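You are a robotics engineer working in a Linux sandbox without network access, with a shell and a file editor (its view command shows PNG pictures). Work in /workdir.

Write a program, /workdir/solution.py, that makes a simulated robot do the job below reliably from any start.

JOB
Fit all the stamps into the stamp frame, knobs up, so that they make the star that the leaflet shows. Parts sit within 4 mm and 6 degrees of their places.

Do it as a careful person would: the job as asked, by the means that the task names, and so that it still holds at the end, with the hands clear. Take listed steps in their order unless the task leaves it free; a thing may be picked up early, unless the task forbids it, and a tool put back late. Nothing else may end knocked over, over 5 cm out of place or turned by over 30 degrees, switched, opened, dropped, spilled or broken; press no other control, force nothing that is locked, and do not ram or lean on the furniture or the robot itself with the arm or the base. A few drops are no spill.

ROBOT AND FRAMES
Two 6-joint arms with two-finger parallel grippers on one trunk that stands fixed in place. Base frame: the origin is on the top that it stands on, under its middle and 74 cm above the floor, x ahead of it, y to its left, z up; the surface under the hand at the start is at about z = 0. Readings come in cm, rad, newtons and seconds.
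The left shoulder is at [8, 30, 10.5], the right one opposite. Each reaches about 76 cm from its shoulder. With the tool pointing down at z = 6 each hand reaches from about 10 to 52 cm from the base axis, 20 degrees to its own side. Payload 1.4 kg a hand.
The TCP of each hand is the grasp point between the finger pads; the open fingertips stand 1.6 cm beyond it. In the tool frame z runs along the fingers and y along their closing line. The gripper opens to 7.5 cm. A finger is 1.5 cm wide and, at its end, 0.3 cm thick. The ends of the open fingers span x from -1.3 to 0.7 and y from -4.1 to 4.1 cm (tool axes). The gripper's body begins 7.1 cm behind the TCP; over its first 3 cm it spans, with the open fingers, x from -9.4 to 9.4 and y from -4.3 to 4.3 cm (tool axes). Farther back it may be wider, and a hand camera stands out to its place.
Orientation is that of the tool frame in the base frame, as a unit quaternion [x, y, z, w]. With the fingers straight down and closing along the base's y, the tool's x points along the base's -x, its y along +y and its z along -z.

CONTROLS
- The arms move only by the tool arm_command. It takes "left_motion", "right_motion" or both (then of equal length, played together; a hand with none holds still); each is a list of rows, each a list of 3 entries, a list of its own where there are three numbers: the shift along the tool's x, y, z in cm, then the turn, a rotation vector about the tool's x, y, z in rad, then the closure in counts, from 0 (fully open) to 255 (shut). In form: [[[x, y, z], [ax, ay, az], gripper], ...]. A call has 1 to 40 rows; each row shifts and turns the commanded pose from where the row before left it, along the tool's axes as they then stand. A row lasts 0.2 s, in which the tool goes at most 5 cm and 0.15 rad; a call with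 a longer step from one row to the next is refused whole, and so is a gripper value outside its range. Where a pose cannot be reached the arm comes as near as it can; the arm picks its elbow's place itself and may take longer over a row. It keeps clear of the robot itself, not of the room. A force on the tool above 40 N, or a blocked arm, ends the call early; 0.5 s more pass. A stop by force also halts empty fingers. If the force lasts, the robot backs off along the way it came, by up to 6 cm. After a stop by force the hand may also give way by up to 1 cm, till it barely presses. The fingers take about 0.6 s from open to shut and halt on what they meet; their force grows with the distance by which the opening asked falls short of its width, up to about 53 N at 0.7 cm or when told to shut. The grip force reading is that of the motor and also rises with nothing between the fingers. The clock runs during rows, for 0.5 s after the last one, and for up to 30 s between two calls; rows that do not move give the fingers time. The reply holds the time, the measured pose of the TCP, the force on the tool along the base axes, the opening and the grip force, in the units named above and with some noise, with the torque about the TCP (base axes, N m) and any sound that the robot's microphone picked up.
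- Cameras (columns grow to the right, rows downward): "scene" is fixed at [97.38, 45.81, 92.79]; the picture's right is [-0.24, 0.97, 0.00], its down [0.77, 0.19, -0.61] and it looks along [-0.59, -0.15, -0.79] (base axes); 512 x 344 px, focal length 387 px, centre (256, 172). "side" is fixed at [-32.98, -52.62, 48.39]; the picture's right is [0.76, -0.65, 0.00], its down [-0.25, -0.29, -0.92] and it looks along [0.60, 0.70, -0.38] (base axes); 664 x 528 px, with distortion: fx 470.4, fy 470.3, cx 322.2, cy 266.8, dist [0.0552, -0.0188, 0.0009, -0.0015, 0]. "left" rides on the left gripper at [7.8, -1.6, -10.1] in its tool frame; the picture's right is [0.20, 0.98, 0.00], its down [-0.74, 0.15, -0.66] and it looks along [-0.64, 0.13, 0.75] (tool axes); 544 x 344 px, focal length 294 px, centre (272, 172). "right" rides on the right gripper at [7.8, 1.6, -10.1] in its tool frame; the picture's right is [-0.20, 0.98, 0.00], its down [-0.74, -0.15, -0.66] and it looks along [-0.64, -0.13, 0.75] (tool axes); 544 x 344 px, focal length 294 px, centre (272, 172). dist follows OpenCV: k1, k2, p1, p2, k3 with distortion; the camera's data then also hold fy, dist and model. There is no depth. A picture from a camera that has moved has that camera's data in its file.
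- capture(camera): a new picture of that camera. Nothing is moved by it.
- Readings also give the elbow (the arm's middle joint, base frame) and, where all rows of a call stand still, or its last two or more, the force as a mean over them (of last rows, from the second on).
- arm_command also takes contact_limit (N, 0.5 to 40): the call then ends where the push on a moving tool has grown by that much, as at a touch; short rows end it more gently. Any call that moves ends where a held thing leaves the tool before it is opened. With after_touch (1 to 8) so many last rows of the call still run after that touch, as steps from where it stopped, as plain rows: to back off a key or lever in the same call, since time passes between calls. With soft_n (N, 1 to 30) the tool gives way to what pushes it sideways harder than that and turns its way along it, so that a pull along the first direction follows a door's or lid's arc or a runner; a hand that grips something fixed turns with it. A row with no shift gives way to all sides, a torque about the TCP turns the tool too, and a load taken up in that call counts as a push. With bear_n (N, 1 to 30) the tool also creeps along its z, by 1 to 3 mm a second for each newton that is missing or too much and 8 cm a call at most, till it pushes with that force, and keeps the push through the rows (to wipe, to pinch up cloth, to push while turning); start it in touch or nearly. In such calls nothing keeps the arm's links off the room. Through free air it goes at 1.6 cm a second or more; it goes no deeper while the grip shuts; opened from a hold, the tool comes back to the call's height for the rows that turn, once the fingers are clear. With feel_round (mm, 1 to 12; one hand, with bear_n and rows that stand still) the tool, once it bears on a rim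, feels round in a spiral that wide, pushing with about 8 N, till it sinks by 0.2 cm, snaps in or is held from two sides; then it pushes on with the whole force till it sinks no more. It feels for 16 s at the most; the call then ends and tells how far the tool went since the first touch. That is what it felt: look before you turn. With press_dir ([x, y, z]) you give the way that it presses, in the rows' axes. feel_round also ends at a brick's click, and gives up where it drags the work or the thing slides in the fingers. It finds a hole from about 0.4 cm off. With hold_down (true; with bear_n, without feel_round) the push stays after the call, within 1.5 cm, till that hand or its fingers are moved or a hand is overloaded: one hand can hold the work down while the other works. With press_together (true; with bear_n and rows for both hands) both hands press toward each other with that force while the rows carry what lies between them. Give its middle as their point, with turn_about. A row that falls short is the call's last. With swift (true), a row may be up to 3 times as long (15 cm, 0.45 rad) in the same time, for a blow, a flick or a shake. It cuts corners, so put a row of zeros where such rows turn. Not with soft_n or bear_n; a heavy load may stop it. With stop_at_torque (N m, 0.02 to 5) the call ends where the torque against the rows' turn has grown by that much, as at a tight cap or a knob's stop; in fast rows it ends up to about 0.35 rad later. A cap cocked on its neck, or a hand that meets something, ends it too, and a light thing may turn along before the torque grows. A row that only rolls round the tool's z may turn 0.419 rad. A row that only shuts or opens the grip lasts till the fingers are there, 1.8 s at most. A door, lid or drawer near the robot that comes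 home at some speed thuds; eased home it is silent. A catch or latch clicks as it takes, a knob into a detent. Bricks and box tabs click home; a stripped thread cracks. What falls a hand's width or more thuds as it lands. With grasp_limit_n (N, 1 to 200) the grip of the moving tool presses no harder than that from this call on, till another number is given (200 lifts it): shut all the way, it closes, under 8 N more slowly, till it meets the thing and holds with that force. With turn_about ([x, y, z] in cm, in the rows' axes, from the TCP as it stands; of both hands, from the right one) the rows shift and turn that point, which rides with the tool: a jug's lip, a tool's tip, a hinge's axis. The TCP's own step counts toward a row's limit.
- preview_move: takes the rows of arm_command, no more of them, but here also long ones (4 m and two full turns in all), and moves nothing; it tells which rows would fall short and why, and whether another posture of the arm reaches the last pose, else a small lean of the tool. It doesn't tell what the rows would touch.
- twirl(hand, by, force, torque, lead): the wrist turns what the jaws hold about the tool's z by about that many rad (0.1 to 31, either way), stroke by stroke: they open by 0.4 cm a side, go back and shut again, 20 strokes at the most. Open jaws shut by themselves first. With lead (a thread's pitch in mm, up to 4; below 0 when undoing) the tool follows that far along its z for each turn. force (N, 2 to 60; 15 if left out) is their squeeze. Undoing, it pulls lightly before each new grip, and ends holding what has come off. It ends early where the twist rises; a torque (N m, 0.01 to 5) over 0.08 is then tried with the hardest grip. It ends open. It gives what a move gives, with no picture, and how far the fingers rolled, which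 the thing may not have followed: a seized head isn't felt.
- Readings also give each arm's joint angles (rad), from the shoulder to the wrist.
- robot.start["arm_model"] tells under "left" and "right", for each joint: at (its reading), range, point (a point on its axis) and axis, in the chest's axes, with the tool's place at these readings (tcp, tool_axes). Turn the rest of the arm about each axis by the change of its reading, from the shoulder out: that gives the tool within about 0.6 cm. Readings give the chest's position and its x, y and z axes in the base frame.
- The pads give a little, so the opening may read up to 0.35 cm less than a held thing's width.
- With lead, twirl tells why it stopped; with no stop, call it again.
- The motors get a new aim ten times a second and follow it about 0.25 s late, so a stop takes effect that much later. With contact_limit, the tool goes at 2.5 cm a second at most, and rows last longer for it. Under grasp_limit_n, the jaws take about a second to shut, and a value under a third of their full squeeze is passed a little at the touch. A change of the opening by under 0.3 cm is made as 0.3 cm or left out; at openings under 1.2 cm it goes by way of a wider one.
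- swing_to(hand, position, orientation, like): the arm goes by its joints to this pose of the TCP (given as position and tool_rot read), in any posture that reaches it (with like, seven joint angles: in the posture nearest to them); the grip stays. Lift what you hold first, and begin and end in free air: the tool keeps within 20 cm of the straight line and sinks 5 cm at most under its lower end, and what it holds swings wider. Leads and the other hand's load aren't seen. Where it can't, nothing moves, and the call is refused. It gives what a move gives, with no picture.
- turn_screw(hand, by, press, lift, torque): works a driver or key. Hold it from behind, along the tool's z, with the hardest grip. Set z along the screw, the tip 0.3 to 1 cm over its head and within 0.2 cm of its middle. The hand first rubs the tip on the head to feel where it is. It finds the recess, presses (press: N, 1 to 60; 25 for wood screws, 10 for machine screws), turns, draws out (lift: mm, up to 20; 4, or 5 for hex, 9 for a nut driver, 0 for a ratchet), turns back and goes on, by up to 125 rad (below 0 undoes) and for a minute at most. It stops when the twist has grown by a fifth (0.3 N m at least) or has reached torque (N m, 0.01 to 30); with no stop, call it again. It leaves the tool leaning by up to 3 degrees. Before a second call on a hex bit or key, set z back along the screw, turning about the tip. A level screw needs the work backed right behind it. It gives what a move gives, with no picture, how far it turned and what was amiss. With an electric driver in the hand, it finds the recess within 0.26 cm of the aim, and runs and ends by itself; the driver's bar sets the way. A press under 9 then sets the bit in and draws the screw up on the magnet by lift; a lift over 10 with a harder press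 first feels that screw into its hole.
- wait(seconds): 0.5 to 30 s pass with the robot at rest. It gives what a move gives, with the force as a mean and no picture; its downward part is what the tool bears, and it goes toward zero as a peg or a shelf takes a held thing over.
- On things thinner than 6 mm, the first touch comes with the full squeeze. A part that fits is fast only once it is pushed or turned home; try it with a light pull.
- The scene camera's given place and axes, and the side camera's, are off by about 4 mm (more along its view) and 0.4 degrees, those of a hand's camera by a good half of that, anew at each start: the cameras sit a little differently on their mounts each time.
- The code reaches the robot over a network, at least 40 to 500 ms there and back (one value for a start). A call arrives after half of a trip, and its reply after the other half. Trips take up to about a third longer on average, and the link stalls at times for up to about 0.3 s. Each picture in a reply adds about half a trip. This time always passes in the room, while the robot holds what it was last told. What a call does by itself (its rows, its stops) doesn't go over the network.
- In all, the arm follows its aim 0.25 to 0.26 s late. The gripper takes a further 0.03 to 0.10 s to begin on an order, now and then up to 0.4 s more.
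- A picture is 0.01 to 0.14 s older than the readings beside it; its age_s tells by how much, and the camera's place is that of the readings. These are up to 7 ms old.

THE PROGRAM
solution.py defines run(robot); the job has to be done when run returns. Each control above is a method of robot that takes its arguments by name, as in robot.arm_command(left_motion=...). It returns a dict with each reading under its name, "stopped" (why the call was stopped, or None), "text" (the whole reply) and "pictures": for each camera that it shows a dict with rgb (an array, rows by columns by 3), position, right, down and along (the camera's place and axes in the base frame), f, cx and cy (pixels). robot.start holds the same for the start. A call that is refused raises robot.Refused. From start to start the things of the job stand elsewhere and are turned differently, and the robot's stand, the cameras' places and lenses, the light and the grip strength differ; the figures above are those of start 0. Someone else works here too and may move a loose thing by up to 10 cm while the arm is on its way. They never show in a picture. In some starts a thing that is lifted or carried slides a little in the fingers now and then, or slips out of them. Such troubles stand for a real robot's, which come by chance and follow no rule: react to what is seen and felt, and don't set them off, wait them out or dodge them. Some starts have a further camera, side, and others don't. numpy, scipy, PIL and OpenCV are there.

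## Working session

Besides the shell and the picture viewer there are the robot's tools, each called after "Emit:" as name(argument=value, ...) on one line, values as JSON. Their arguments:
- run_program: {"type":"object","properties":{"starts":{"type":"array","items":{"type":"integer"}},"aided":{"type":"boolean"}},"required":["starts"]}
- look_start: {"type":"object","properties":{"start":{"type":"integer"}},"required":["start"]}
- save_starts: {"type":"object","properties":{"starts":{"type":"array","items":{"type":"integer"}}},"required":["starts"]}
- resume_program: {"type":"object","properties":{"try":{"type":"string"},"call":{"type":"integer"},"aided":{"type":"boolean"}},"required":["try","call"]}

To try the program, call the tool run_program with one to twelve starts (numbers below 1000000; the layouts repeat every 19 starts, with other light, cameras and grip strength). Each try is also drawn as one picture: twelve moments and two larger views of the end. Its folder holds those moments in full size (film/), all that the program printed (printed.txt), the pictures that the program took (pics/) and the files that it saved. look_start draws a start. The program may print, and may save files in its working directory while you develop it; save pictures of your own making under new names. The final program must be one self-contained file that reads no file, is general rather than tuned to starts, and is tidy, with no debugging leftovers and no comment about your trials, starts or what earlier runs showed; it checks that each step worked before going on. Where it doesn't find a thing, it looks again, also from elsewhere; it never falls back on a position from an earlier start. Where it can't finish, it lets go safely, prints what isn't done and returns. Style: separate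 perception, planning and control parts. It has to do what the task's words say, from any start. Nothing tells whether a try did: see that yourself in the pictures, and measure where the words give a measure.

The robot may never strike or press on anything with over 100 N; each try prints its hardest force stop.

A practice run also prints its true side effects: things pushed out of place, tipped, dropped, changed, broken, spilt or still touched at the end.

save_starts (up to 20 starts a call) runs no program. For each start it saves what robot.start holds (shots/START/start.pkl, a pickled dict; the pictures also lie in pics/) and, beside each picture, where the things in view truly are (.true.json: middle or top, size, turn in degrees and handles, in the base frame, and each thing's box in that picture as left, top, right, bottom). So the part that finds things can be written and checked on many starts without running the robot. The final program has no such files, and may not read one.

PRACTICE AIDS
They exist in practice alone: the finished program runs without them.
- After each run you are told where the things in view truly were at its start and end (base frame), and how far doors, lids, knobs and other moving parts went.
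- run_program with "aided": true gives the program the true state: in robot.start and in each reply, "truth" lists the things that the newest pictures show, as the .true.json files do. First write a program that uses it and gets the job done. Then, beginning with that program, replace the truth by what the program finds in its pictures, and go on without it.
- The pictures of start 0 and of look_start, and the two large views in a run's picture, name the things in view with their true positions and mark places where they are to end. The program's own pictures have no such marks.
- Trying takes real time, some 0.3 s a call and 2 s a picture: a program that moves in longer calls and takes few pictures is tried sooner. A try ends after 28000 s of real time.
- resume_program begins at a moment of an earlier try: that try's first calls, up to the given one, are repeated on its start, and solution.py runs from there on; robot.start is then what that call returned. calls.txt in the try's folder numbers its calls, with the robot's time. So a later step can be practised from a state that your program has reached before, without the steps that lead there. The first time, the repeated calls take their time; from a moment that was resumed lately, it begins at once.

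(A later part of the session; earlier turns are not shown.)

```bash
cd /workdir && wc -l src/*.py && cat src/a_geometry.py src/b_things.py src/c_robot.py
```

```text
  139 src/a_geometry.py
  134 src/b_things.py
   86 src/c_robot.py
  245 src/d_pictures.py
  422 src/e_world.py
  206 src/f_paths.py
  259 src/g_moves.py
  341 src/h_control.py
   67 src/z_dev.py
   30 src/z_steps.py
 1929 total
"""Fits the 17 stamps into the stamp frame so that they make the star of the leaflet.

Perception fits models of the frame, the stamps and the leaflet to the hand cameras' pictures
and calibrates the arms from the same fits. Planning chooses arms, grips and free paths.
Control carries each stamp to its place under the camera's watch and checks the result.
Lengths are in cm, angles in rad, poses are 4 x 4 matrices in the base frame.
"""
import collections
import itertools
from dataclasses import dataclass

import cv2
import numpy as np
from scipy.spatial.transform import Rotation

# ======================================================================================
# Geometry
# ======================================================================================

X, Y, Z = AXES = np.eye(3)
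QUARTER = np.pi / 2


def norm(vectors):
    return np.linalg.norm(vectors, axis=-1)


def unit(vectors):
    return vectors / np.maximum(norm(vectors), 1e-9)[..., None]


def stack(*columns):
    return np.stack(np.broadcast_arrays(*columns), -1).astype(float)


def skew(v):
    return np.array([[0, -v[2], v[1]], [v[2], 0, -v[0]], [-v[1], v[0], 0]])


def about(axis, angle):
    """Rotation matrices about one axis, for an angle or an array of angles."""
    angle, k = np.asarray(angle, float)[..., None, None], skew(axis)
    return AXES + np.sin(angle) * k + (1 - np.cos(angle)) * (k @ k)


def pose(position=(0, 0, 0), rotation=AXES):
    position = np.asarray(position, float)
    T = np.zeros(np.broadcast_shapes(position.shape[:-1], rotation.shape[:-2]) + (4, 4))
    T[..., :3, :3], T[..., :3, 3], T[..., 3, 3] = rotation, position, 1
    return T


def level_pose(x, y, yaw, z=0.0):
    return pose(stack(x, y, z), about(Z, yaw))


def inverse(T):
    back = np.swapaxes(T[..., :3, :3], -1, -2)
    return pose(-(back @ T[..., :3, 3:])[..., 0], back)


def apply(T, points):
    """Points (n, 3) as placed by a pose or by each of an array of poses."""
    return points @ np.swapaxes(T[..., :3, :3], -1, -2) + T[..., None, :3, 3]


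def from_twist(twist):
    return pose(twist[..., :3], Rotation.from_rotvec(twist[..., 3:]).as_matrix())


def to_twist(T):
    return np.concatenate([T[..., :3, 3], Rotation.from_matrix(T[..., :3, :3]).as_rotvec()], -1)


def adjoint(T):
    R = T[:3, :3]
    return np.block([[R, skew(T[:3, 3]) @ R], [0 * R, R]])


def yaw_of(T):
    return np.arctan2(T[1, 0] - T[0, 1], T[0, 0] + T[1, 1])


def slope_of(T):
    return np.arccos(np.clip(T[2, 2], -1, 1))


def square(side):
    return np.array([[-1, -1], [1, -1], [1, 1], [-1, 1]]) * side / 2


def triangle(height):
    """A right-angled triangle about its centroid, the right angle toward +y."""
    return np.array([[-1, -1 / 3], [1, -1 / 3], [0, 2 / 3]]) * height


def circle(radius, count=10):
    angle = np.arange(count) * 2 * np.pi / count
    return radius * stack(np.cos(angle), np.sin(angle))


def at_height(outline, z):
    return stack(outline[:, 0], outline[:, 1], z)


def prism(outline, bottom, top):
    """A convex solid as 12 planes (outward normal, offset), from a counter-clockwise outline."""
    sides = np.roll(outline, -1, 0) - outline
    normals = unit(stack(sides[:, 1], -sides[:, 0], 0))
    planes = np.vstack([np.c_[normals, (normals[:, :2] * outline).sum(1)],
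                        [0, 0, 1, top], [0, 0, -1, -bottom]])
    return np.resize(planes, (12, 4))


def box(x, y, z):
    return prism(np.array([[x[0], y[0]], [x[1], y[0]], [x[1], y[1]], [x[0], y[1]]], float), *z)


def move_solids(T, solids, growth=0.0):
    normals = solids[..., :3] @ T[:3, :3].T
    return np.concatenate([normals, (solids[..., 3] + normals @ T[:3, 3] + growth)[..., None]], -1)


def distance_to(solids, points):
    """A lower bound of each point's distance from the nearest solid, negative inside one."""
    heights = points @ solids[..., :3].reshape(-1, 3).T - solids[..., 3].ravel()
    return heights.reshape(points.shape[:-1] + solids.shape[:2]).max(-1).min(-1)


def in_sight(eye, points, solids):
    """Which of the points can be seen from the eye past the solids."""
    room = solids[..., 3] - solids[..., :3] @ eye
    rate = np.tensordot(points - eye, solids[..., :3], (1, 2))
    crossing = room / np.where(np.abs(rate) < 1e-9, 1e-9, rate)
    enters = np.where(rate < -1e-9, crossing, 0).max(-1)
    leaves = np.where(rate < -1e-9, 1, crossing).min(-1)
    return ~(enters < np.minimum(leaves, 1)).any(-1)


# ======================================================================================
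# The things of the job
# ======================================================================================

PITCH = 5.08                      # the star is drawn on a grid of 4 x 4 such cells
PAD, PLATE, KNOB_TOP = 0.38, 1.6, 4.0        # heights of a stamp's rubber pad, plate and knob
KNOB_RADIUS = 0.74
FRAME_OUTER, FRAME_MOUTH, FRAME_INNER = 23.24, 20.72, 20.43
FRAME_FOOT, FRAME_FLOOR, FRAME_RIM = 0.36, 1.6, 2.52
LEAFLET_WIDTH, LEAFLET_HEIGHT, LEAFLET_LEAN = 42.0, 29.7, np.radians(30)
PLAN_MIDDLE, PLAN_SIDE = np.array([14.95, 6.5]), 9.2    # the leaflet's view from above
ORDER = ("blue", "white", "red", "teal", "yellow")      # the leaflet's steps


@dataclass(eq=False)
class Shape:
    """What a thing looks like and what room it takes, in its own frame."""
    name: str
    edges: np.ndarray             # samples (n, 3, 3): point, tangent, the way that it faces
    patches: dict                 # colour -> points on the thing that show it
    solids: np.ndarray
    around: np.ndarray = None     # points beside the thing
    outline: np.ndarray = None    # a stamp's plate
    turns: int = 1                # it looks the same in so many turns about z

    @property
    def radius(self):
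        return norm(self.edges[:, 0, :2]).max()

    @property
    def like_turns(self):
        return level_pose(0, 0, 2 * np.pi * np.arange(self.turns) / self.turns)

    @property
    def is_stamp(self):
        return self.outline is not None


def edge_samples(corners, step, facing=None, closed=True):
    """Samples along a polygon's sides; without facing, each faces outward."""
    samples = []
    for a, b in zip(corners, np.roll(corners, -1, 0) if closed else corners[1:]):
        count, along = max(1, round(norm(b - a) / step)), unit(b - a)
        faces = np.cross(along, Z) if facing is None else facing
        samples += [(a + (b - a) * (k + 0.5) / count, along, faces) for k in range(count)]
    return np.array(samples)


def stamp_shape(colour, outline, turns):
    size = norm(outline).max()
    uprights = [(np.r_[corner, z], Z, unit(np.r_[corner, 0]))
                for corner in outline for z in (0.8, 1.2)]
    edges = np.vstack([edge_samples(at_height(outline, PLATE), size / 10, Z),
                       edge_samples(at_height(outline, PAD), size / 10), uprights,
                       edge_samples(at_height(circle(0.7), KNOB_TOP), 1, Z)])
    face = np.vstack([edge_samples(at_height(outline * scale, PLATE), size / 4)[:, 0]
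                      for scale in (0.82, 0.62)])
    rim = edge_samples(at_height(outline, (PAD + PLATE) / 2), size / 3)
    solids = [prism(outline, PAD, PLATE), prism(circle(KNOB_RADIUS + 0.04), PLATE, KNOB_TOP)]
    return Shape(colour, edges, {colour: face}, np.array(solids),
                 rim[:, 0] + 1.1 * rim[:, 2], outline, turns)


def frame_shape():
    outer, inner = FRAME_OUTER / 2, FRAME_INNER / 2
    edges = np.vstack([edge_samples(at_height(square(FRAME_OUTER), FRAME_RIM), 0.7, Z),
                       edge_samples(at_height(square(FRAME_OUTER), FRAME_FOOT), 1.0),
                       edge_samples(at_height(square(FRAME_MOUTH), FRAME_RIM), 1.0, Z),
                       edge_samples(at_height(square(FRAME_INNER)[::-1], FRAME_FLOOR), 1.5)])
    wall = box((inner + 0.15, outer), (-outer, outer), (FRAME_FOOT, FRAME_RIM))
    solids = [move_solids(level_pose(0, 0, k * QUARTER), wall) for k in range(4)]
    solids.append(prism(square(FRAME_OUTER), FRAME_FOOT, FRAME_FLOOR))
    rim = edge_samples(at_height(square(outer + inner), FRAME_RIM), 1.5)[:, 0]
    around = edge_samples(at_height(square(FRAME_OUTER + 4), 1.4), 2.0)[:, 0]
    return Shape("frame", edges, {"wood": rim}, np.array(solids), around, turns=4)


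def on_leaflet(points):
    """From cm right of the leaflet's middle and up from its foot into the leaflet's frame."""
    right, up = np.asarray(points, float).T
    return stack(up * np.sin(LEAFLET_LEAN), -right, up * np.cos(LEAFLET_LEAN) + 0.3)


def leaflet_shape():
    half, scale = LEAFLET_WIDTH / 2, PLAN_SIDE / FRAME_OUTER
    front = np.array([-np.cos(LEAFLET_LEAN), 0, np.sin(LEAFLET_LEAN)])
    sketch = np.array([[0.0, 4.63], [7.5, 3.27], [9.36, 9.75], [1.84, 10.95]])
    sketches = [sketch + shift for shift in ((0, 0), (-9.7, -1.4), (-19.9, -1.4))]
    border = [[-half, 14], [-half, 0], [half, 0], [half, 14]]
    drawings = [square(PLAN_SIDE) + PLAN_MIDDLE] + sketches
    edges = np.vstack([edge_samples(on_leaflet(border), 1.5, front, closed=False)] +
                      [edge_samples(on_leaflet(lines), 1.0, front) for lines in drawings])
    middles = [PLAN_MIDDLE, sketches[0].mean(0) + [0, 0.3], sketches[1].mean(0) + [0, 1.2]]
    patches = {"yellow": on_leaflet(np.vstack([square(1.6) + middle for middle in middles])),
               "blue": on_leaflet(np.vstack([square(1.2) + corner + PLAN_MIDDLE
                                             for corner in square(3 * PITCH * scale)]))}
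    top = on_leaflet([[0, LEAFLET_HEIGHT]])[0]
    solid = box((0, top[0] + 2), (-half, half), (0, top[2]))
    solid[-1] = np.r_[front, 0]
    return Shape("leaflet", edges, patches, solid[None])


STAMPS = {"blue": stamp_shape("blue", square(4.99), 4),
          "white": stamp_shape("white", triangle(4.97), 1),
          "red": stamp_shape("red", triangle(3.48), 1),
          "teal": stamp_shape("teal", triangle(3.48), 1),
          "yellow": stamp_shape("yellow", square(10.07), 4)}
FRAME, LEAFLET = frame_shape(), leaflet_shape()


@dataclass(eq=False)
class Place:
    """A stamp's place, as poses in the frame."""
    colour: str
    nominal: np.ndarray
    target: np.ndarray            # a little toward the rim, which leaves room for later stamps


def star_places(red_on_right=True):
    """The 17 places in the leaflet's order. Right is as seen from the middle toward a wall."""
    def place(colour, side, x, y, yaw, outward):
        return Place(colour, *(level_pose(0, 0, side * QUARTER) @
                               level_pose(x * PITCH + dx, y * PITCH + dy, yaw, FRAME_FLOOR)
                               for dx, dy in ((0, 0), outward)))

    places = [place("yellow", 0, 0, 0, 0, (0, 0))]
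    for side in range(4):
        places.append(place("blue", side, 1.5, 1.5, 0, (0.08, 0.08)))
        places.append(place("white", side, 0, 5 / 3, np.pi, (0, 0.08)))
        for colour, s in (("red", 1), ("teal", -1)) if red_on_right else (("red", -1), ("teal", 1)):
            places.append(place(colour, side, s * 2 / 3, 4 / 3, np.pi + s * np.pi / 4, (s * 0.06, 0.15)))
    return sorted(places, key=lambda p: ORDER.index(p.colour))


# ======================================================================================
# The robot's build
# ======================================================================================

SHOULDER, UPPER_ARM, FOREARM, WRIST_LINK, ELBOW_BEND = (2.0, 10.5), 26.4, 25.22, 7.4, 0.24
WRIST = np.array([[-4.44, 0, -16.6]])        # where the last two axes meet, in the tool frame
DOWN = np.diag([-1.0, 1, -1])                # fingers down, camera on the side of the robot
FULL_OPENING = 7.5
# A finger's cross-sections from its tip up: z, x of its back, x of its front, thickness.
FINGER = np.array([[1.57, -0.02, 0.69, 0.15], [1.26, -0.69, 0.7, 0.2], [-0.03, -1.79, 0.72, 0.42],
                   [-1.49, -2.76, 0.75, 0.67], [-4.73, -4.9, 0.82, 1.95], [-6.6, -8.5, 0.9, 2.6],
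                   [-9.0, -8.5, 0.9, 2.6]])


def chain(base, q):
    """The tool's pose and a point and the direction of each joint's axis, for joint angles q."""
    heading = about(Z, -q[..., 0])
    out, sideways = heading[..., 0], heading[..., 1]
    pitch = np.cumsum(q[..., 1:4], -1)
    points = [base + 0 * out, base + SHOULDER[0] * out + SHOULDER[1] * Z]
    for length, angle in ((UPPER_ARM, pitch[..., :1]), (FOREARM, pitch[..., 1:2] - ELBOW_BEND),
                          (WRIST_LINK, pitch[..., 2:])):
        points.append(points[-1] + length * (np.sin(angle) * out + np.cos(angle) * Z))
    wrist = heading @ about(Y, pitch[..., 2] - np.pi)
    tool = wrist @ about(X, q[..., 4] - QUARTER) @ about(Z, q[..., 5]) @ DOWN
    axes = [0 * out - Z, sideways, sideways, sideways, wrist[..., 0], -tool[..., 2]]
    return (pose(points[-1] - tool @ WRIST[0], tool),
            np.stack(points + points[-1:], -2), np.stack(axes, -2))


def joints_of(base, tool):
    """The joint angles that put the tool at this pose; beyond reach the arm is stretched."""
    wrist = apply(tool, WRIST)[..., 0, :] - base
    azimuth = np.arctan2(wrist[..., 1], wrist[..., 0])
    M = about(Z, -azimuth) @ tool[..., :3, :3] @ DOWN
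    pitch = np.pi + np.arctan2(M[..., 0, 2], M[..., 2, 2])
    out = norm(wrist[..., :2]) - WRIST_LINK * np.sin(pitch) - SHOULDER[0]
    up = wrist[..., 2] - WRIST_LINK * np.cos(pitch) - SHOULDER[1]
    bend = np.arccos(np.clip((out ** 2 + up ** 2 - UPPER_ARM ** 2 - FOREARM ** 2)
                             / (2 * UPPER_ARM * FOREARM), -1, 1))
    shoulder = np.arctan2(out, up) - np.arctan2(FOREARM * np.sin(bend),
                                                UPPER_ARM + FOREARM * np.cos(bend))
    return stack(-azimuth, shoulder, bend + ELBOW_BEND, pitch - shoulder - bend - ELBOW_BEND,
                 QUARTER - np.arcsin(np.clip(M[..., 1, 2], -1, 1)),
                 np.arctan2(M[..., 1, 0], M[..., 1, 1]))


def tool_pose(position, heading, tilt=0.0):
    """Fingers down and closing level, then tilted so that they point along the heading."""
    return pose(position, about(Z, heading) @ about(Y, -tilt) @ DOWN)


def read_pose(reply, side):
    return pose(reply[side + "_position"],
                Rotation.from_quat(reply[side + "_tool_rot"]).as_matrix())


def finger_corners(opening, sign):
    """Corners (section, corner, 3) of one finger: inner back, inner front, outer front and back."""
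    z, back, front, thickness = FINGER.T
    inner, outer = sign * opening / 2, sign * (opening / 2 + thickness)
    return np.stack([stack(back, inner, z), stack(front, inner, z),
                     stack(front, outer, z), stack(back, outer, z)], 1)


def fingers_shape(opening):
    """The fingers' outline as the hand's camera sees it."""
    edges = []
    for sign in (1, -1):
        corners = finger_corners(opening, sign)
        line = np.vstack([corners[3::-1, 0], corners[:5, 2]])
        edges.append(edge_samples(line, 0.25, X, closed=False))
    return Shape("fingers", np.vstack(edges), {}, np.zeros((0, 12, 4)))


def hand_hulls(opening):
    """Convex point sets, in the tool frame, that cover what the hand hides from its camera."""
    rail = (-9, 0.8), (-5, 5), (-7.4, -9)
    carriage = (-9, 0.8), (opening / 2 - 3.9, opening / 2 + 3), (-6.65, -9)
    hulls = [np.array(list(itertools.product(*extent))) for extent in (rail, carriage)]
    for sign in (1, -1):
        corners = finger_corners(opening, sign)
        hulls += [corners[k:k + 2].reshape(-1, 3) for k in range(len(corners) - 1)]
    return hulls
```

```bash
cd /workdir && cat src/d_pictures.py
```

```text
# ======================================================================================
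# Perception: pictures and the fitting of shapes to them
# ======================================================================================

DIRECTIONS = 12                   # edges are sorted into so many directions
# Hue (degrees in the plane of log R/G and log B/G), its spread, and the least saturation.
HUES = {"blue": (122, 30, 0.2), "teal": (183, 25, 0.3), "red": (-2, 17, 0.3),
        "yellow": (-82, 15, 0.4), "wood": (-42, 20, 0.38)}


def ramp(values, low, high):
    return np.clip((values - low) / (high - low), 0, 1)


def camera_pose(shot):
    axes = np.array([shot["right"], shot["down"], shot["along"]]).T
    return pose(shot["position"], Rotation.from_matrix(axes).as_matrix())


class Picture:
    """One picture of a hand's camera, with the maps that the fitting reads."""

    def __init__(self, shot):
        rgb = cv2.GaussianBlur(shot["rgb"].astype(np.float32), (0, 0), 0.6)
        self.focal, self.centre = shot["f"], np.array([shot["cx"], shot["cy"]]) - 0.5
        self.size = np.array(rgb.shape[1::-1])
        self.lab = cv2.cvtColor(rgb / 255, cv2.COLOR_RGB2Lab)
        self.colours = self.colour_maps(rgb)
        self.noise, self.texture, self.edge_distance = self.edge_maps()
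        self.uncover()

    @staticmethod
    def colour_maps(rgb):
        level = np.log(rgb + 12)
        a, b = level[..., 0] - level[..., 1], level[..., 2] - level[..., 1]
        hue, saturation = np.degrees(np.arctan2(b, a)), np.hypot(a, b)
        maps = {name: ramp(np.abs((hue - middle + 180) % 360 - 180), 1.4 * spread, 0.7 * spread)
                * ramp(saturation, 0.7 * least, 1.3 * least)
                for name, (middle, spread, least) in HUES.items()}
        maps["white"] = ramp(saturation, 0.4, 0.2) * ramp(rgb.max(2), 45, 80)
        return maps

    def edge_maps(self):
        """The grain, how busy each spot is, and the distance to an edge of each direction."""
        gx, gy = cv2.Sobel(self.lab, -1, 1, 0) / 8, cv2.Sobel(self.lab, -1, 0, 1) / 8
        xx, yy, xy = (cv2.GaussianBlur(np.einsum("ijk,ijk->ij", a, b), (0, 0), 0.7)
                      for a, b in ((gx, gx), (gy, gy), (gx, gy)))
        angle, strength = np.arctan2(2 * xy, xx - yy) / 2, np.sqrt(np.hypot(xx - yy, 2 * xy))
        noise = max(0.35, float(np.median(strength)))
        v, u = np.indices(strength.shape, np.float32)
        dx, dy = np.cos(angle), np.sin(angle)
        crest = strength > 3 * noise
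        for s in (1, -1):
            crest &= strength >= cv2.remap(strength, u + s * dx, v + s * dy, cv2.INTER_LINEAR)
        bins = np.where(crest, np.floor(angle / np.pi * DIRECTIONS) % DIRECTIONS, -1)
        distance = [cv2.distanceTransform(((bins != k) & (bins != (k - 1) % DIRECTIONS))
                                          .astype(np.uint8), cv2.DIST_L2, 3)
                    for k in range(DIRECTIONS)]
        return noise, cv2.blur(crest.astype(np.float32), (21, 21)), np.array(distance)

    def uncover(self):
        self.clear = np.zeros(self.size[::-1], np.uint8)
        self.clear[3:-3, 3:-3] = 1

    def cover(self, hulls):
        """Rules out the pixels behind these convex point sets, given in the camera's frame."""
        for hull in hulls:
            outline = cv2.convexHull(np.round(self.pixels(hull)).astype(np.int32))
            cv2.fillConvexPoly(self.clear, outline, 0)
            cv2.polylines(self.clear, [outline], True, 0, 9)

    def pixels(self, points):
        return self.centre + self.focal * points[..., :2] / np.maximum(points[..., 2:], 0.05)

    def cells(self, points):
        """Array indices of the pixels that show these points of the camera's frame."""
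        uv = np.clip(self.pixels(points) + 0.5, 0, self.size - 1).astype(int)
        return uv[..., 1], uv[..., 0]

    def shows(self, points):
        return self.clear[self.cells(points)] > 0

    def share(self, colour, points, unseen=0.0):
        """How much of the points (..., n, 3) shows the colour."""
        cells = self.cells(points)
        return np.where(self.clear[cells], self.colours[colour][cells], unseen).mean(-1)

    def edge_gap(self, points, normals):
        """How many pixels each point lies from an edge that runs across its normal."""
        bins = np.round(np.arctan2(normals[..., 1], normals[..., 0]) / np.pi * DIRECTIONS)
        return self.edge_distance[(bins.astype(int) % DIRECTIONS, *self.cells(points))]

    def nearest_edges(self, pixels, normals, spread):
        """Along each normal: how far off the likeliest edge lies, and how clear it is (0 to 1)."""
        steps = np.arange(-7, 7.1, 0.5)
        line = pixels[:, None] + steps[:, None] * normals[:, None]
        aside = normals[:, None, ::-1] * [1.5, -1.5]
        profile = sum(cv2.remap(self.lab, (line + k * aside).astype(np.float32), None,
                                cv2.INTER_CUBIC, borderMode=cv2.BORDER_REPLICATE)
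                      for k in (-1, 0, 1)) / 3
        slope = norm(profile[:, 2:] - profile[:, :-2])
        before, here, after = slope[:, :-2], slope[:, 1:-1], slope[:, 2:]
        offset = steps[2:-2] + (before - after) / np.minimum(before - 2 * here + after, -1e-6) / 4
        peak = (here >= before) & (here >= after)
        merit = peak * here / (here + 10 * self.noise) * np.exp(-(steps[2:-2] / spread) ** 2 / 2)
        best = np.arange(len(pixels)), merit.argmax(1)
        clarity = here[best] ** 2 / (here[best] ** 2 + (3 * self.noise) ** 2)
        return np.where(peak[best], offset[best], 0), clarity * peak[best]


@dataclass
class Fit:
    """A shape fitted to a picture, as a twist in its own frame from where it was expected."""
    twist: np.ndarray
    information: np.ndarray       # what the edges alone say about the twist
    pull: np.ndarray              # that information times the twist that they ask for
    seen: float                   # the share of its outline that is in view
    matched: float                # the share of that which lies on edges of the picture
    colour: float                 # the share of its patches in view that have their colour
    surprise: float               # how far the twist is from the expected, in deviations
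    doubt: float                  # how many pixels off it could have been expected

    @property
    def merit(self):
        return self.matched + 0.4 * self.colour

    @property
    def convincing(self):
        """The wider the search and the poorer the colour (as in glare), the more must match."""
        needed = 0.55 + 0.13 * ramp(self.doubt, 2, 8) + 0.12 * ramp(self.colour, 0.5, 0.2)
        return self.matched > needed and self.surprise < 6


def facing_edges(shape, eye):
    """The edge samples that face an eye given in the shape's frame, a knob's outline included."""
    edges = shape.edges[((eye - shape.edges[:, 0]) * shape.edges[:, 2]).sum(1) > 0]
    if shape.is_stamp and norm(eye[:2]) > 0.3 * eye[2]:
        aside = (KNOB_RADIUS - 0.01) * unit(np.cross(eye, Z))
        edges = np.vstack([edges, [(s * aside + z * Z, Z, eye)
                                   for s in (1, -1) for z in (2.8, 3.2, 3.6)]])
    return edges


def likeness(picture, shape, edges, poses, tolerance):
    """How well the shape at each pose (in the camera's frame) agrees with the picture."""
    rotations = np.swapaxes(poses[:, :3, :3], 1, 2)
    points, tangents = apply(poses, edges[:, 0]), edges[:, 1] @ rotations
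    along = tangents[..., :2] * points[..., 2:] - points[..., :2] * tangents[..., 2:]
    reach = 1.5 + tolerance * picture.focal / np.maximum(points[..., 2], 1)
    near = np.maximum(0, 1 - picture.edge_gap(points, along[..., ::-1] * [1, -1]) / reach)
    facing = ((edges[:, 2] @ rotations) * points).sum(-1) < 0
    score = (np.where(picture.shows(points), near, 0.35) * facing).sum(1) / (facing.sum(1) + 1e-9)
    for colour, patch in shape.patches.items():
        score += 0.6 * picture.share(colour, apply(poses, patch), 0.4) / len(shape.patches)
        if shape.around is not None:
            score -= 0.3 * picture.share(colour, apply(poses, shape.around), 0.3)
    return score


def edge_rates(picture, placed, edges):
    """Pixels and normals of the edge samples, and how a twist of the shape moves them across."""
    points, tangents = apply(placed, edges[:, 0]), edges[:, 1] @ placed[:3, :3].T
    along = unit(tangents[:, :2] * points[:, 2:] - points[:, :2] * tangents[:, 2:])
    normals = along[:, ::-1] * [1, -1]
    across = np.c_[normals, -(normals * points[:, :2]).sum(1) / points[:, 2]]
    across = (across * picture.focal / points[:, 2:]) @ placed[:3, :3]
    return picture.pixels(points), normals, np.c_[across, np.cross(edges[:, 0], across)]


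def rough_twist(picture, shape, edges, expected, covariance, rates, doubt):
    """Scatters twists over the uncertainty, then again and again closer round the best of them."""
    random = np.random.default_rng(0)
    prior, stiffness = np.linalg.inv(covariance), rates.T @ rates / len(rates)
    size = apply(expected, edges[:, 0])[:, 2].mean() / picture.focal
    edges, best, spread = edges[::max(1, len(edges) // 45)], np.zeros((1, 6)), 1.5 * covariance
    for pixels in np.geomspace(doubt, 1, 3 + int(1.3 * np.log2(doubt))):
        scatter = random.standard_normal((int(min(150 + 20 * pixels, 600)), 6))
        twists = np.vstack([best, np.resize(best, scatter.shape) + scatter @ np.linalg.cholesky(spread).T])
        score = likeness(picture, shape, edges, expected @ from_twist(twists), 0.7 * pixels * size)
        best = twists[np.argsort(0.002 * ((twists @ prior) * twists).sum(1) - score)[:len(twists) // 20]]
        spread = np.linalg.inv(3 * prior + stiffness / (0.3 * pixels) ** 2)
    return best[0]


def fit_shape(picture, shape, expected, covariance, blockers):
    """Fits a shape expected at a pose in the camera's frame; None if too little of it shows."""
    def in_view(placed, points, own):
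        points = apply(placed, points)
        shown = picture.shows(points)
        solids = np.vstack([blockers, move_solids(placed, shape.solids, -own)])
        shown[shown] = in_sight(np.zeros(3), points[shown], solids)
        return shown

    def view(twist):
        placed = expected @ from_twist(twist)
        edges = facing_edges(shape, inverse(placed)[:3, 3])
        return placed, edges[in_view(placed, edges[:, 0], 0.09)], len(edges)

    twist, prior = np.zeros(6), np.linalg.inv(covariance)
    placed, edges, total = view(twist)
    if len(edges) < 12:
        return None
    rates = edge_rates(picture, placed, edges)[2]
    doubt = np.sqrt(((rates @ covariance) * rates).sum(1).mean())
    if doubt > 2:
        twist = rough_twist(picture, shape, edges, expected, covariance, rates, doubt)
    for step, spread in enumerate(np.minimum([2.5, 2.5, 2, 1.5, 1.2], 1 + doubt)):
        if step % 2 == 0:
            placed, edges, total = view(twist)
            if len(edges) < 12:
                return None
        pixels, normals, rates = edge_rates(picture, expected @ from_twist(twist), edges)
        offsets, clarity = picture.nearest_edges(pixels, normals, spread)
        wanted = offsets + rates @ twist
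        for _ in range(3):
            misses = wanted - rates @ twist
            weights = clarity / (1 + (misses / (0.6 * spread)) ** 2)
            information, pull = rates.T @ (rates * weights[:, None]), rates.T @ (weights * wanted)
            twist = np.linalg.solve(information + prior, pull)
    placed = expected @ from_twist(twist)
    shades = [picture.colours[colour][picture.cells(apply(placed, patch))][in_view(placed, patch, 0.2)]
              for colour, patch in shape.patches.items()]
    shades = np.concatenate(shades + [[0.5]])
    matched = ramp(picture.edge_gap(apply(placed, edges[:, 0]), normals), 2.5, 1.5)
    return Fit(twist, information, pull, len(edges) / total,
               float(np.mean(matched * ramp(np.abs(misses), 2.0, 1.0))),
               float(shades.mean()), float(np.sqrt(twist @ prior @ twist)), doubt)


def likely_poses(picture, camera, shape, spots, yaws, tolerance, count):
    """The best few level poses of a shape among spots and yaws, no two of them close together."""
    if not len(spots):
        return []
    edges, to_camera = shape.edges[::max(1, len(shape.edges) // 45)], inverse(camera)
    scores = np.array([likeness(picture, shape, edges, to_camera @ pose(spots, about(Z, yaw)),
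                                tolerance) for yaw in yaws])
    found = []
    while len(found) < count and scores.max() > 0.7:
        k, spot = np.unravel_index(scores.argmax(), scores.shape)
        found.append(pose(spots[spot], about(Z, yaws[k])))
        alike = np.cos(shape.turns * (yaws - yaws[k])) > 0.8
        scores[np.ix_(alike, norm(spots - spots[spot]) < 3)] = 0
    return found
```

```bash
cd /workdir && cat src/e_world.py
```

```text
# ======================================================================================
# Perception: where the arms and the things truly are
# ======================================================================================

JOINTS = [0, 1, 3, 4, 5, 6]       # the readings that stand for a joint
# Deviations of a pose: x, y, z, and turns about x, y, z.
LEVEL = np.array([1.0, 1.0, 0.02, 0.002, 0.002, 0.15])         # lies flat, roughly there
ASKEW = np.array([1.0, 1.0, 0.6, 0.2, 0.2, 0.15])              # may rest on something
NUDGED = np.array([0.7, 0.7, 0, 0, 0, 0.08])
GRIPPED = np.array([0.2, 0.2, 0.2, 0.05, 0.05, 0.05])
RELEASED = np.array([0.15, 0.15, 0.015, 0.002, 0.002, 0.03])
BRUSHED = np.array([0.03, 0.03, 0, 0, 0, 0.006])               # by a stamp that is put in beside it
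SURE_VOTE = 2.0
FIT_ERROR = {"frame": (0.025, 0.0015), "leaflet": (0.6, 0.03), "fingers": (0.04, 0.02)}


class Filter:
    """A Kalman filter over nodes, each of which owns a block of the state."""

    def __init__(self):
        self.covariance, self.nodes = np.zeros((0, 0)), []

    def add(self, node, deviation):
        size = len(self.covariance)
        node.block = slice(size, size + len(deviation))
        self.covariance = np.pad(self.covariance, (0, len(deviation)))
        self.nodes.append(node)
        self.loosen(node, deviation)

    def loosen(self, node, deviation, keep=1.0):
        """Adds doubt about a node; with keep under 1, what was known of it fades."""
        keep = np.broadcast_to(keep, len(deviation))
        self.covariance[node.block] *= keep[:, None]
        self.covariance[:, node.block] *= keep
        self.covariance[node.block, node.block] += np.diag(np.square(deviation))

    def spread(self, rates):
        return rates @ self.covariance @ rates.T

    def update(self, rates, information, pull, error):
        cross = self.covariance @ rates.T
        gain = cross @ np.linalg.inv(np.eye(6) + information @ (rates @ cross + np.diag(error ** 2)))
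        self.covariance -= gain @ information @ cross.T
        self.covariance = (self.covariance + self.covariance.T) / 2
        change = gain @ pull
        for node in self.nodes:
            node.correct(change[node.block])


@dataclass(eq=False)
class Body:
    """A rigid thing whose pose is estimated relative to what carries it (None: the table)."""
    shape: Shape
    parent: object
    pose: np.ndarray
    block: slice = None
    sightings: int = 0
    last_seen: int = -1           # the number of the last picture that it was fitted in
    missed: bool = False          # the last good look at its place did not show it

    def correct(self, change):
        self.pose = self.pose @ from_twist(change)

    def placed(self):
        return self.pose if self.parent is None else self.parent.placed() @ self.pose

    def rates(self, size):
        """The body's twist in the base frame for a change of each element of the state."""
        rates = np.zeros((6, size)) if self.parent is None else self.parent.rates(size)
        rates[:, self.block] += adjoint(self.placed())
        return rates

    def solids(self, growth=0.0):
        return move_solids(self.placed(), self.shape.solids, growth)


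class ArmModel:
    """Maps an arm's joint readings to where its tool truly is."""
    OFFSET, PLAY, SAG, STAND = slice(0, 6), slice(6, 12), slice(12, 18), slice(18, 24)
    PLAY_DEVIATION = np.array([0.003, 0.0015, 0.002, 0.0025, 0.0025, 0.0025])
    DEVIATION = np.r_[0.015, 0.015, 0.02, 0.045, 0.045, 0.045, PLAY_DEVIATION,
                      0, 0.008, 0.015, 0.01, 0.01, 0, 1.0, 0.3, 0.7, 0.008, 0.012, 0]

    def __init__(self, side, start, estimator):
        build, tool = start["arm_model"][side], read_pose(start, side)
        self.side, self.filter, self.block = side, estimator, None
        self.base = np.r_[build["point"][0][:2], 0]
        self.limits = np.array(build["range"])[JOINTS].T
        self.error = np.zeros(24)
        self.joints, self.opening = joints_of(self.base, tool), start[side + "_grip_width"]
        self.mount = inverse(tool) @ camera_pose(start["pictures"][side])
        self.camera, self.fingers = Body(None, self, self.mount), Body(None, self, pose())
        estimator.add(self, self.DEVIATION)
        estimator.add(self.camera, [0.22] * 3 + [0.005] * 3)
        estimator.add(self.fingers, [0.06] * 3 + [0.002] * 3)

    def correct(self, change):
        self.error += change

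    def moved_to(self, tool):
        """Takes in a new reading. The play in a joint is drawn anew as that joint moves."""
        joints = joints_of(self.base, tool)
        keep, moved = np.ones(24), np.abs(joints - self.joints)
        keep[self.PLAY] = 0.3 + 0.7 * np.exp(-moved / 0.06)
        self.joints, self.error = joints, self.error * keep
        drift = 0.02 * min(1, moved.max())
        self.filter.loosen(self, self.DEVIATION * np.sqrt(1 - keep ** 2 + drift ** 2), keep)

    def stand(self):
        return pose(self.base) @ from_twist(self.error[self.STAND]) @ pose(-self.base)

    def levers(self, q):
        tool, points, axes = chain(self.base, q)
        return (np.cross(apply(tool, WRIST + 3.6 * Z) - points, -Z) * axes).sum(-1) / 30

    def deflection(self, q):
        return self.error[self.OFFSET] + self.error[self.PLAY] + self.error[self.SAG] * self.levers(q)

    def links(self, q):
        """As chain, but as the arm truly stands at these readings."""
        tool, points, axes = chain(self.base, q + self.deflection(q))
        stand = self.stand()
        return stand @ tool, apply(stand, points), axes

    def placed(self):
        return self.links(self.joints)[0]

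    def readings_for(self, tool):
        q = joints_of(self.base, inverse(self.stand()) @ tool)
        return q - self.deflection(q - self.deflection(q))

    def rates(self, size):
        _, points, axes = self.links(self.joints)
        turns = np.vstack([np.cross(points, axes).T, axes.T])
        rates = np.zeros((6, size))
        rates[:, self.block] = np.hstack([turns, turns, turns * self.levers(self.joints),
                                          adjoint(pose(self.base))])
        return rates

    def solids(self, q=None):
        """Boxes around the arm's links and its hand, as it stands or at other readings."""
        tool, points, axes = self.links(self.joints if q is None else q)
        solids = [move_solids(tool, box((-9.4, 9.4), (-5.5, 5.5), (-20, -6))),
                  move_solids(tool, box((-5, 1), (-5, 5), (-6, 1.6)))]
        for a, b in zip(points[1:4], points[2:5]):
            along = unit(b - a)
            link = pose(a, np.array([np.cross(axes[1], along), axes[1], along]).T)
            solids.append(move_solids(link, box((-5, 5), (-4.5, 4.5), (-4, norm(b - a) + 4))))
        return np.array(solids)


class World:
    """All that the pictures have shown so far."""

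    def __init__(self, start):
        self.filter = Filter()
        self.arms = {side: ArmModel(side, start, self.filter) for side in ("left", "right")}
        self.frame, self.leaflet, self.stamps = None, None, []
        self.pictures = 0
        self.red_on_right = 0.0   # votes read off the leaflet's view from above
        self.fixtures = np.array([prism(circle(6.8), 0, 14), prism(circle(4), 14, 120)] +
                                 [prism(circle(4.5) + arm.base[:2], 0, 14)
                                  for arm in self.arms.values()])

    def things(self):
        return [body for body in (self.frame, self.leaflet, *self.stamps) if body]

    def held_by(self, arm):
        return next((stamp for stamp in self.stamps if stamp.parent is arm), None)

    def lacking(self):
        """The shapes of which not all are known to be somewhere."""
        found = [body.shape for body in self.things() if body.sightings > 1 and not body.missed]
        return [shape for shape in (LEAFLET, FRAME, *STAMPS.values())
                if found.count(shape) < (4 if shape.is_stamp and shape.name != "yellow" else 1)
                or shape is LEAFLET and abs(self.red_on_right) < SURE_VOTE]

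    def doubts(self):
        """Points near which another look is called for, each with how near."""
        lacking = self.lacking()
        doubts = [(body.placed()[:3, 3], 8 if body.missed else 4) for body in self.things()
                  if body.shape in lacking and (body.missed or body.sightings < 2)]
        if self.leaflet and LEAFLET in lacking:
            doubts.append((apply(self.leaflet.placed(), np.array([[-3, -PLAN_MIDDLE[0], 0]]))[0], 4))
        return doubts

    def support(self, point):
        """What a stamp at this point lies on (the frame, or None for the table), and how high."""
        if self.frame and np.abs(apply(inverse(self.frame.placed()), point[None])[0, :2]).max() \
                < FRAME_OUTER / 2:
            return self.frame, FRAME_FLOOR
        return None, 0.0

    def take_up(self, stamp, arm):
        self.rehome(stamp, arm, GRIPPED)

    def put_down(self, stamp):
        """Lays a held stamp flat on what is under it."""
        parent, height = self.support(stamp.placed()[:3, 3])
        under = parent.placed() if parent else pose()
        placed = inverse(under) @ stamp.placed()
        self.rehome(stamp, parent, RELEASED, under @ level_pose(*placed[:2, 3], yaw_of(placed), height))

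    def lose(self, stamp):
        self.put_down(stamp)
        stamp.missed = True

    def rehome(self, body, parent, deviation, placed=None):
        """Hands a body over to another carrier and forgets how exactly it was known."""
        placed = body.placed() if placed is None else placed
        body.parent, body.pose = parent, placed if parent is None else inverse(parent.placed()) @ placed
        self.filter.loosen(body, deviation, keep=0.0)

    def observe(self, arm, shot):
        self.pictures += 1
        arm.moved_to(camera_pose(shot) @ inverse(arm.mount))
        if held := self.held_by(arm):
            self.filter.loosen(held, GRIPPED / 3)
            for body in (self.frame, *self.stamps):
                reach = held.shape.radius + body.shape.radius
                if body is not held and held.placed()[2, 3] < FRAME_FLOOR + PLATE \
                        and norm(body.placed()[:3, 3] - held.placed()[:3, 3]) < reach:
                    self.filter.loosen(body, BRUSHED)
        look = Look(self, arm, Picture(shot))
        look.find_fingers()
        aim = apply(arm.camera.placed(), np.array([20 * Z]))[0]
        unmatched = [body for body in sorted(self.things(), key=lambda b: look.rank(b, aim))
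                     if not look.follow(body, patient=False)]
        for body in unmatched:
            look.follow(body, patient=True)
        for shape in self.lacking():
            look.discover(shape)
        if self.leaflet and self.leaflet.last_seen == self.pictures:
            self.red_on_right += look.read_plan()
        return look


class Look:
    """Brings the world up to date with one picture."""

    def __init__(self, world, arm, picture):
        self.world, self.arm, self.picture, self.filter = world, arm, picture, world.filter
        self.fits = {}

    @staticmethod
    def rank(body, aim):
        return norm(body.placed()[:3, 3] - aim) + {FRAME: -12, LEAFLET: 99}.get(body.shape, 0)

    def blockers(self, subject):
        """The solids that may hide part of a body, in the camera's frame."""
        world, eye = self.world, self.arm.camera.placed()[:3, 3]
        growth = 0.25 if subject.shape is FRAME else -0.04
        way = subject.placed()[:3, 3] - eye
        solids = [world.fixtures] + [arm.solids() for arm in world.arms.values() if arm is not self.arm]
        for body in world.things():
            offset = body.placed()[:3, 3] - eye
            aside = norm(offset - way * np.clip(offset @ way / (way @ way), 0, 1))
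            if body is not subject and not body.missed \
                    and aside < body.shape.radius + subject.shape.radius + 3:
                solids.append(body.solids(0.15 if body.parent is self.arm else growth))
        return move_solids(inverse(self.arm.camera.placed()), np.vstack(solids))

    def relative_rates(self, body):
        """How the state moves the body, in its own frame, as the camera sees it."""
        size = len(self.filter.covariance)
        own = np.zeros((6, size)) if body.block is None else body.rates(size)
        return adjoint(inverse(body.placed())) @ (own - self.arm.camera.rates(size))

    @staticmethod
    def fit_error(body):
        return np.repeat(FIT_ERROR.get(body.shape.name, (0.03, 0.006)), 3)

    def fit(self, body, slack=0.0):
        covariance = (self.filter.spread(self.relative_rates(body))
                      + np.diag(self.fit_error(body) ** 2 + np.square(slack)))
        return fit_shape(self.picture, body.shape, inverse(self.arm.camera.placed()) @ body.placed(),
                         covariance, self.blockers(body))

    def realign(self, frame, fit):
        """The frame's edges run side by side, so its fit may be a rim's width off: tries that."""
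        for _ in range(2):
            here = frame.pose @ from_twist(fit.twist)
            here = level_pose(*here[:2, 3], yaw_of(here))
            others = [Body(FRAME, None, here @ pose((FRAME_OUTER - FRAME_INNER) / 2 * way))
                      for way in (X, -X, Y, -Y)]
            trials = [(self.fit(other, NUDGED / 4), other) for other in others]
            better, other = max(trials, key=lambda trial: trial[0].merit if trial[0] else 0)
            if not better or better.merit < fit.merit + 0.05:
                break
            self.world.rehome(frame, None, LEVEL / 3, other.pose)
            fit = self.fit(frame) or better
        return fit

    def accept(self, body, fit):
        if body.shape is FRAME and (fit.matched < 0.9 or body.sightings < 3):
            fit = self.realign(body, fit)
        distrust = 1 + 20 * max(0, 0.8 - fit.matched) + 2 * (body.sightings == 0)
        self.filter.update(self.relative_rates(body), fit.information, fit.pull,
                           distrust * self.fit_error(body))
        body.sightings, body.last_seen, body.missed = body.sightings + 1, self.world.pictures, False
        self.fits[body] = fit

    def find_fingers(self):
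        """Finds where the fingers are from the camera, then leaves their pixels out."""
        fingers = self.arm.fingers
        fingers.shape = fingers_shape(self.arm.opening)
        if self.arm.opening > 2 and fingers.sightings < 6:
            covariance = self.filter.spread(self.relative_rates(fingers)) + np.eye(6) * 1e-5
            fit = fit_shape(self.picture, fingers.shape, inverse(self.arm.camera.pose) @ fingers.pose,
                            covariance, np.zeros((0, 12, 4)))
            if fit and fit.matched > 0.7:
                self.accept(fingers, fit)
        to_camera = inverse(self.arm.camera.pose) @ fingers.pose
        self.picture.cover([apply(to_camera, hull) for hull in hand_hulls(self.arm.opening)])

    def distance(self, body):
        return norm(body.placed()[:3, 3] - self.arm.camera.placed()[:3, 3])

    def follow(self, body, patient):
        """Fits a known body. Patient, it also tries a shifted pose and notes if the body is gone."""
        points = apply(inverse(self.arm.camera.placed()) @ body.placed(), body.shape.edges[:, 0])
        if self.distance(body) > 65 or self.picture.shows(points).mean() < 0.12:
            return True
        fit = self.fit(body)
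        if fit is None or fit.seen < (0.25 if body.shape.is_stamp else 0.12):
            return True
        if fit.convincing:
            self.accept(body, fit)
            return True
        if not patient or fit.seen < (0.5 if body.shape.is_stamp else 0.25):
            return False
        for slack in (NUDGED, ASKEW) if body.shape.is_stamp else (NUDGED,):
            wider = self.fit(body, slack)
            if wider and wider.convincing and wider.matched > fit.matched + 0.2:
                self.filter.loosen(body, slack)
                self.accept(body, wider)
                return True
        if self.distance(body) < 45 and fit.matched < 0.4 + 0.15 * (fit.colour < 0.15):
            body.missed = True
        return False

    def search_spots(self, shape):
        """Where on the table such a thing could be, going by colour."""
        camera = self.arm.camera.placed()
        x = np.arange(44, 62, 1.0) if shape is LEAFLET else np.arange(-4, 72, 0.8)
        spots = stack(x[:, None], camera[1, 3] + np.arange(-50, 50, x[1] - x[0]), 0).reshape(-1, 3)
        spots = spots[norm(spots - camera[:3, 3]) < 55]
        colour, patch = next(iter(shape.patches.items()))
        if shape is not LEAFLET:
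            patch = at_height(circle(0.42 * shape.radius, 8), PLATE)
        probes = apply(inverse(camera) @ pose(spots), patch)
        likely = self.picture.share(colour, probes) > (0.45 if shape.is_stamp else 0.2)
        if colour == "white":
            likely &= self.picture.texture[self.picture.cells(probes)].mean(-1) > 0.05
        spots = spots[likely]
        if shape.is_stamp and len(spots):
            known = np.vstack([self.world.fixtures] +
                              [body.solids() for body in self.world.things() if not body.missed])
            spots = spots[distance_to(known, spots + Z) > 0.8]
            spots = spots[in_sight(camera[:3, 3], spots + PLATE * Z, known)]
        return spots if shape.is_stamp else spots[::2]

    def discover(self, shape):
        """Searches the picture for things of a shape that aren't known yet."""
        if not shape.is_stamp and not self.has_room(shape, None):
            return
        yaws = (np.radians(np.arange(-12, 13, 4)) if shape is LEAFLET else
                np.radians(np.arange(0, 360 / shape.turns, 10 if shape.radius < 6 else 5)))
        finds = []
        for guess in likely_poses(self.picture, self.arm.camera.placed(), shape,
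                                  self.search_spots(shape), yaws, 0.4 + shape.radius / 20,
                                  6 if shape.is_stamp else 3):
            fit = self.fit(Body(shape, None, guess), LEVEL)
            if fit and fit.convincing and fit.colour > 0.35 and fit.seen > (0.6 if shape.is_stamp else 0.3):
                finds.append((fit.matched, guess @ from_twist(fit.twist)))
        for _, found in sorted(finds, key=lambda find: -find[0]):
            eye = self.arm.camera.placed()[:3, 3]
            spot = eye + (found[:3, 3] - eye) * eye[2] / (eye[2] - found[2, 3])
            body = Body(shape, None, level_pose(*spot[:2], yaw_of(found)))
            fit = self.fit(body, LEVEL) if self.has_room(shape, body.pose) else None
            if fit and fit.convincing:
                self.accept(self.enrol(body), fit)

    def has_room(self, shape, placed):
        """Whether such a thing can be there, beside all that is known."""
        known = [body for body in self.world.things() if not body.missed]
        if not shape.is_stamp:
            return all(body.shape is not shape for body in known)
        solids = np.vstack([self.world.fixtures] + [body.solids() for body in known])
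        core = apply(placed, at_height(np.vstack([0.5 * shape.outline, [0, 0]]), 1.0))
        return distance_to(solids, core).min() > 0

    def enrol(self, body):
        """Enters a newly found body, in the place of a missed one of its shape if there is one."""
        world = self.world
        missed = [known for known in world.things() if known.shape is body.shape and known.missed]
        if missed:
            known = min(missed, key=lambda b: norm(b.placed()[:3, 3] - body.pose[:3, 3]))
            placed = min(body.pose @ body.shape.like_turns,
                         key=lambda T: abs(yaw_of(inverse(known.placed()) @ T)))
            world.rehome(known, None, LEVEL, placed)
            return known
        self.filter.add(body, LEVEL)
        if body.shape.is_stamp:
            world.stamps.append(body)
        else:
            setattr(world, body.shape.name, body)
        return body

    def read_plan(self):
        """Votes on whether the leaflet's view from above has red on the right of white."""
        placed = inverse(self.arm.camera.placed()) @ self.world.leaflet.placed()
        vote = 0.0
        for place in star_places():
            if place.colour in ("red", "teal"):
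                spot = place.nominal[:2, 3] + circle(1.1, 6)
                points = apply(placed, on_leaflet(PLAN_MIDDLE + spot * PLAN_SIDE / FRAME_OUTER))
                redder = self.picture.share("red", points) - self.picture.share("teal", points)
                vote += redder if place.colour == "red" else -redder
        return vote
```

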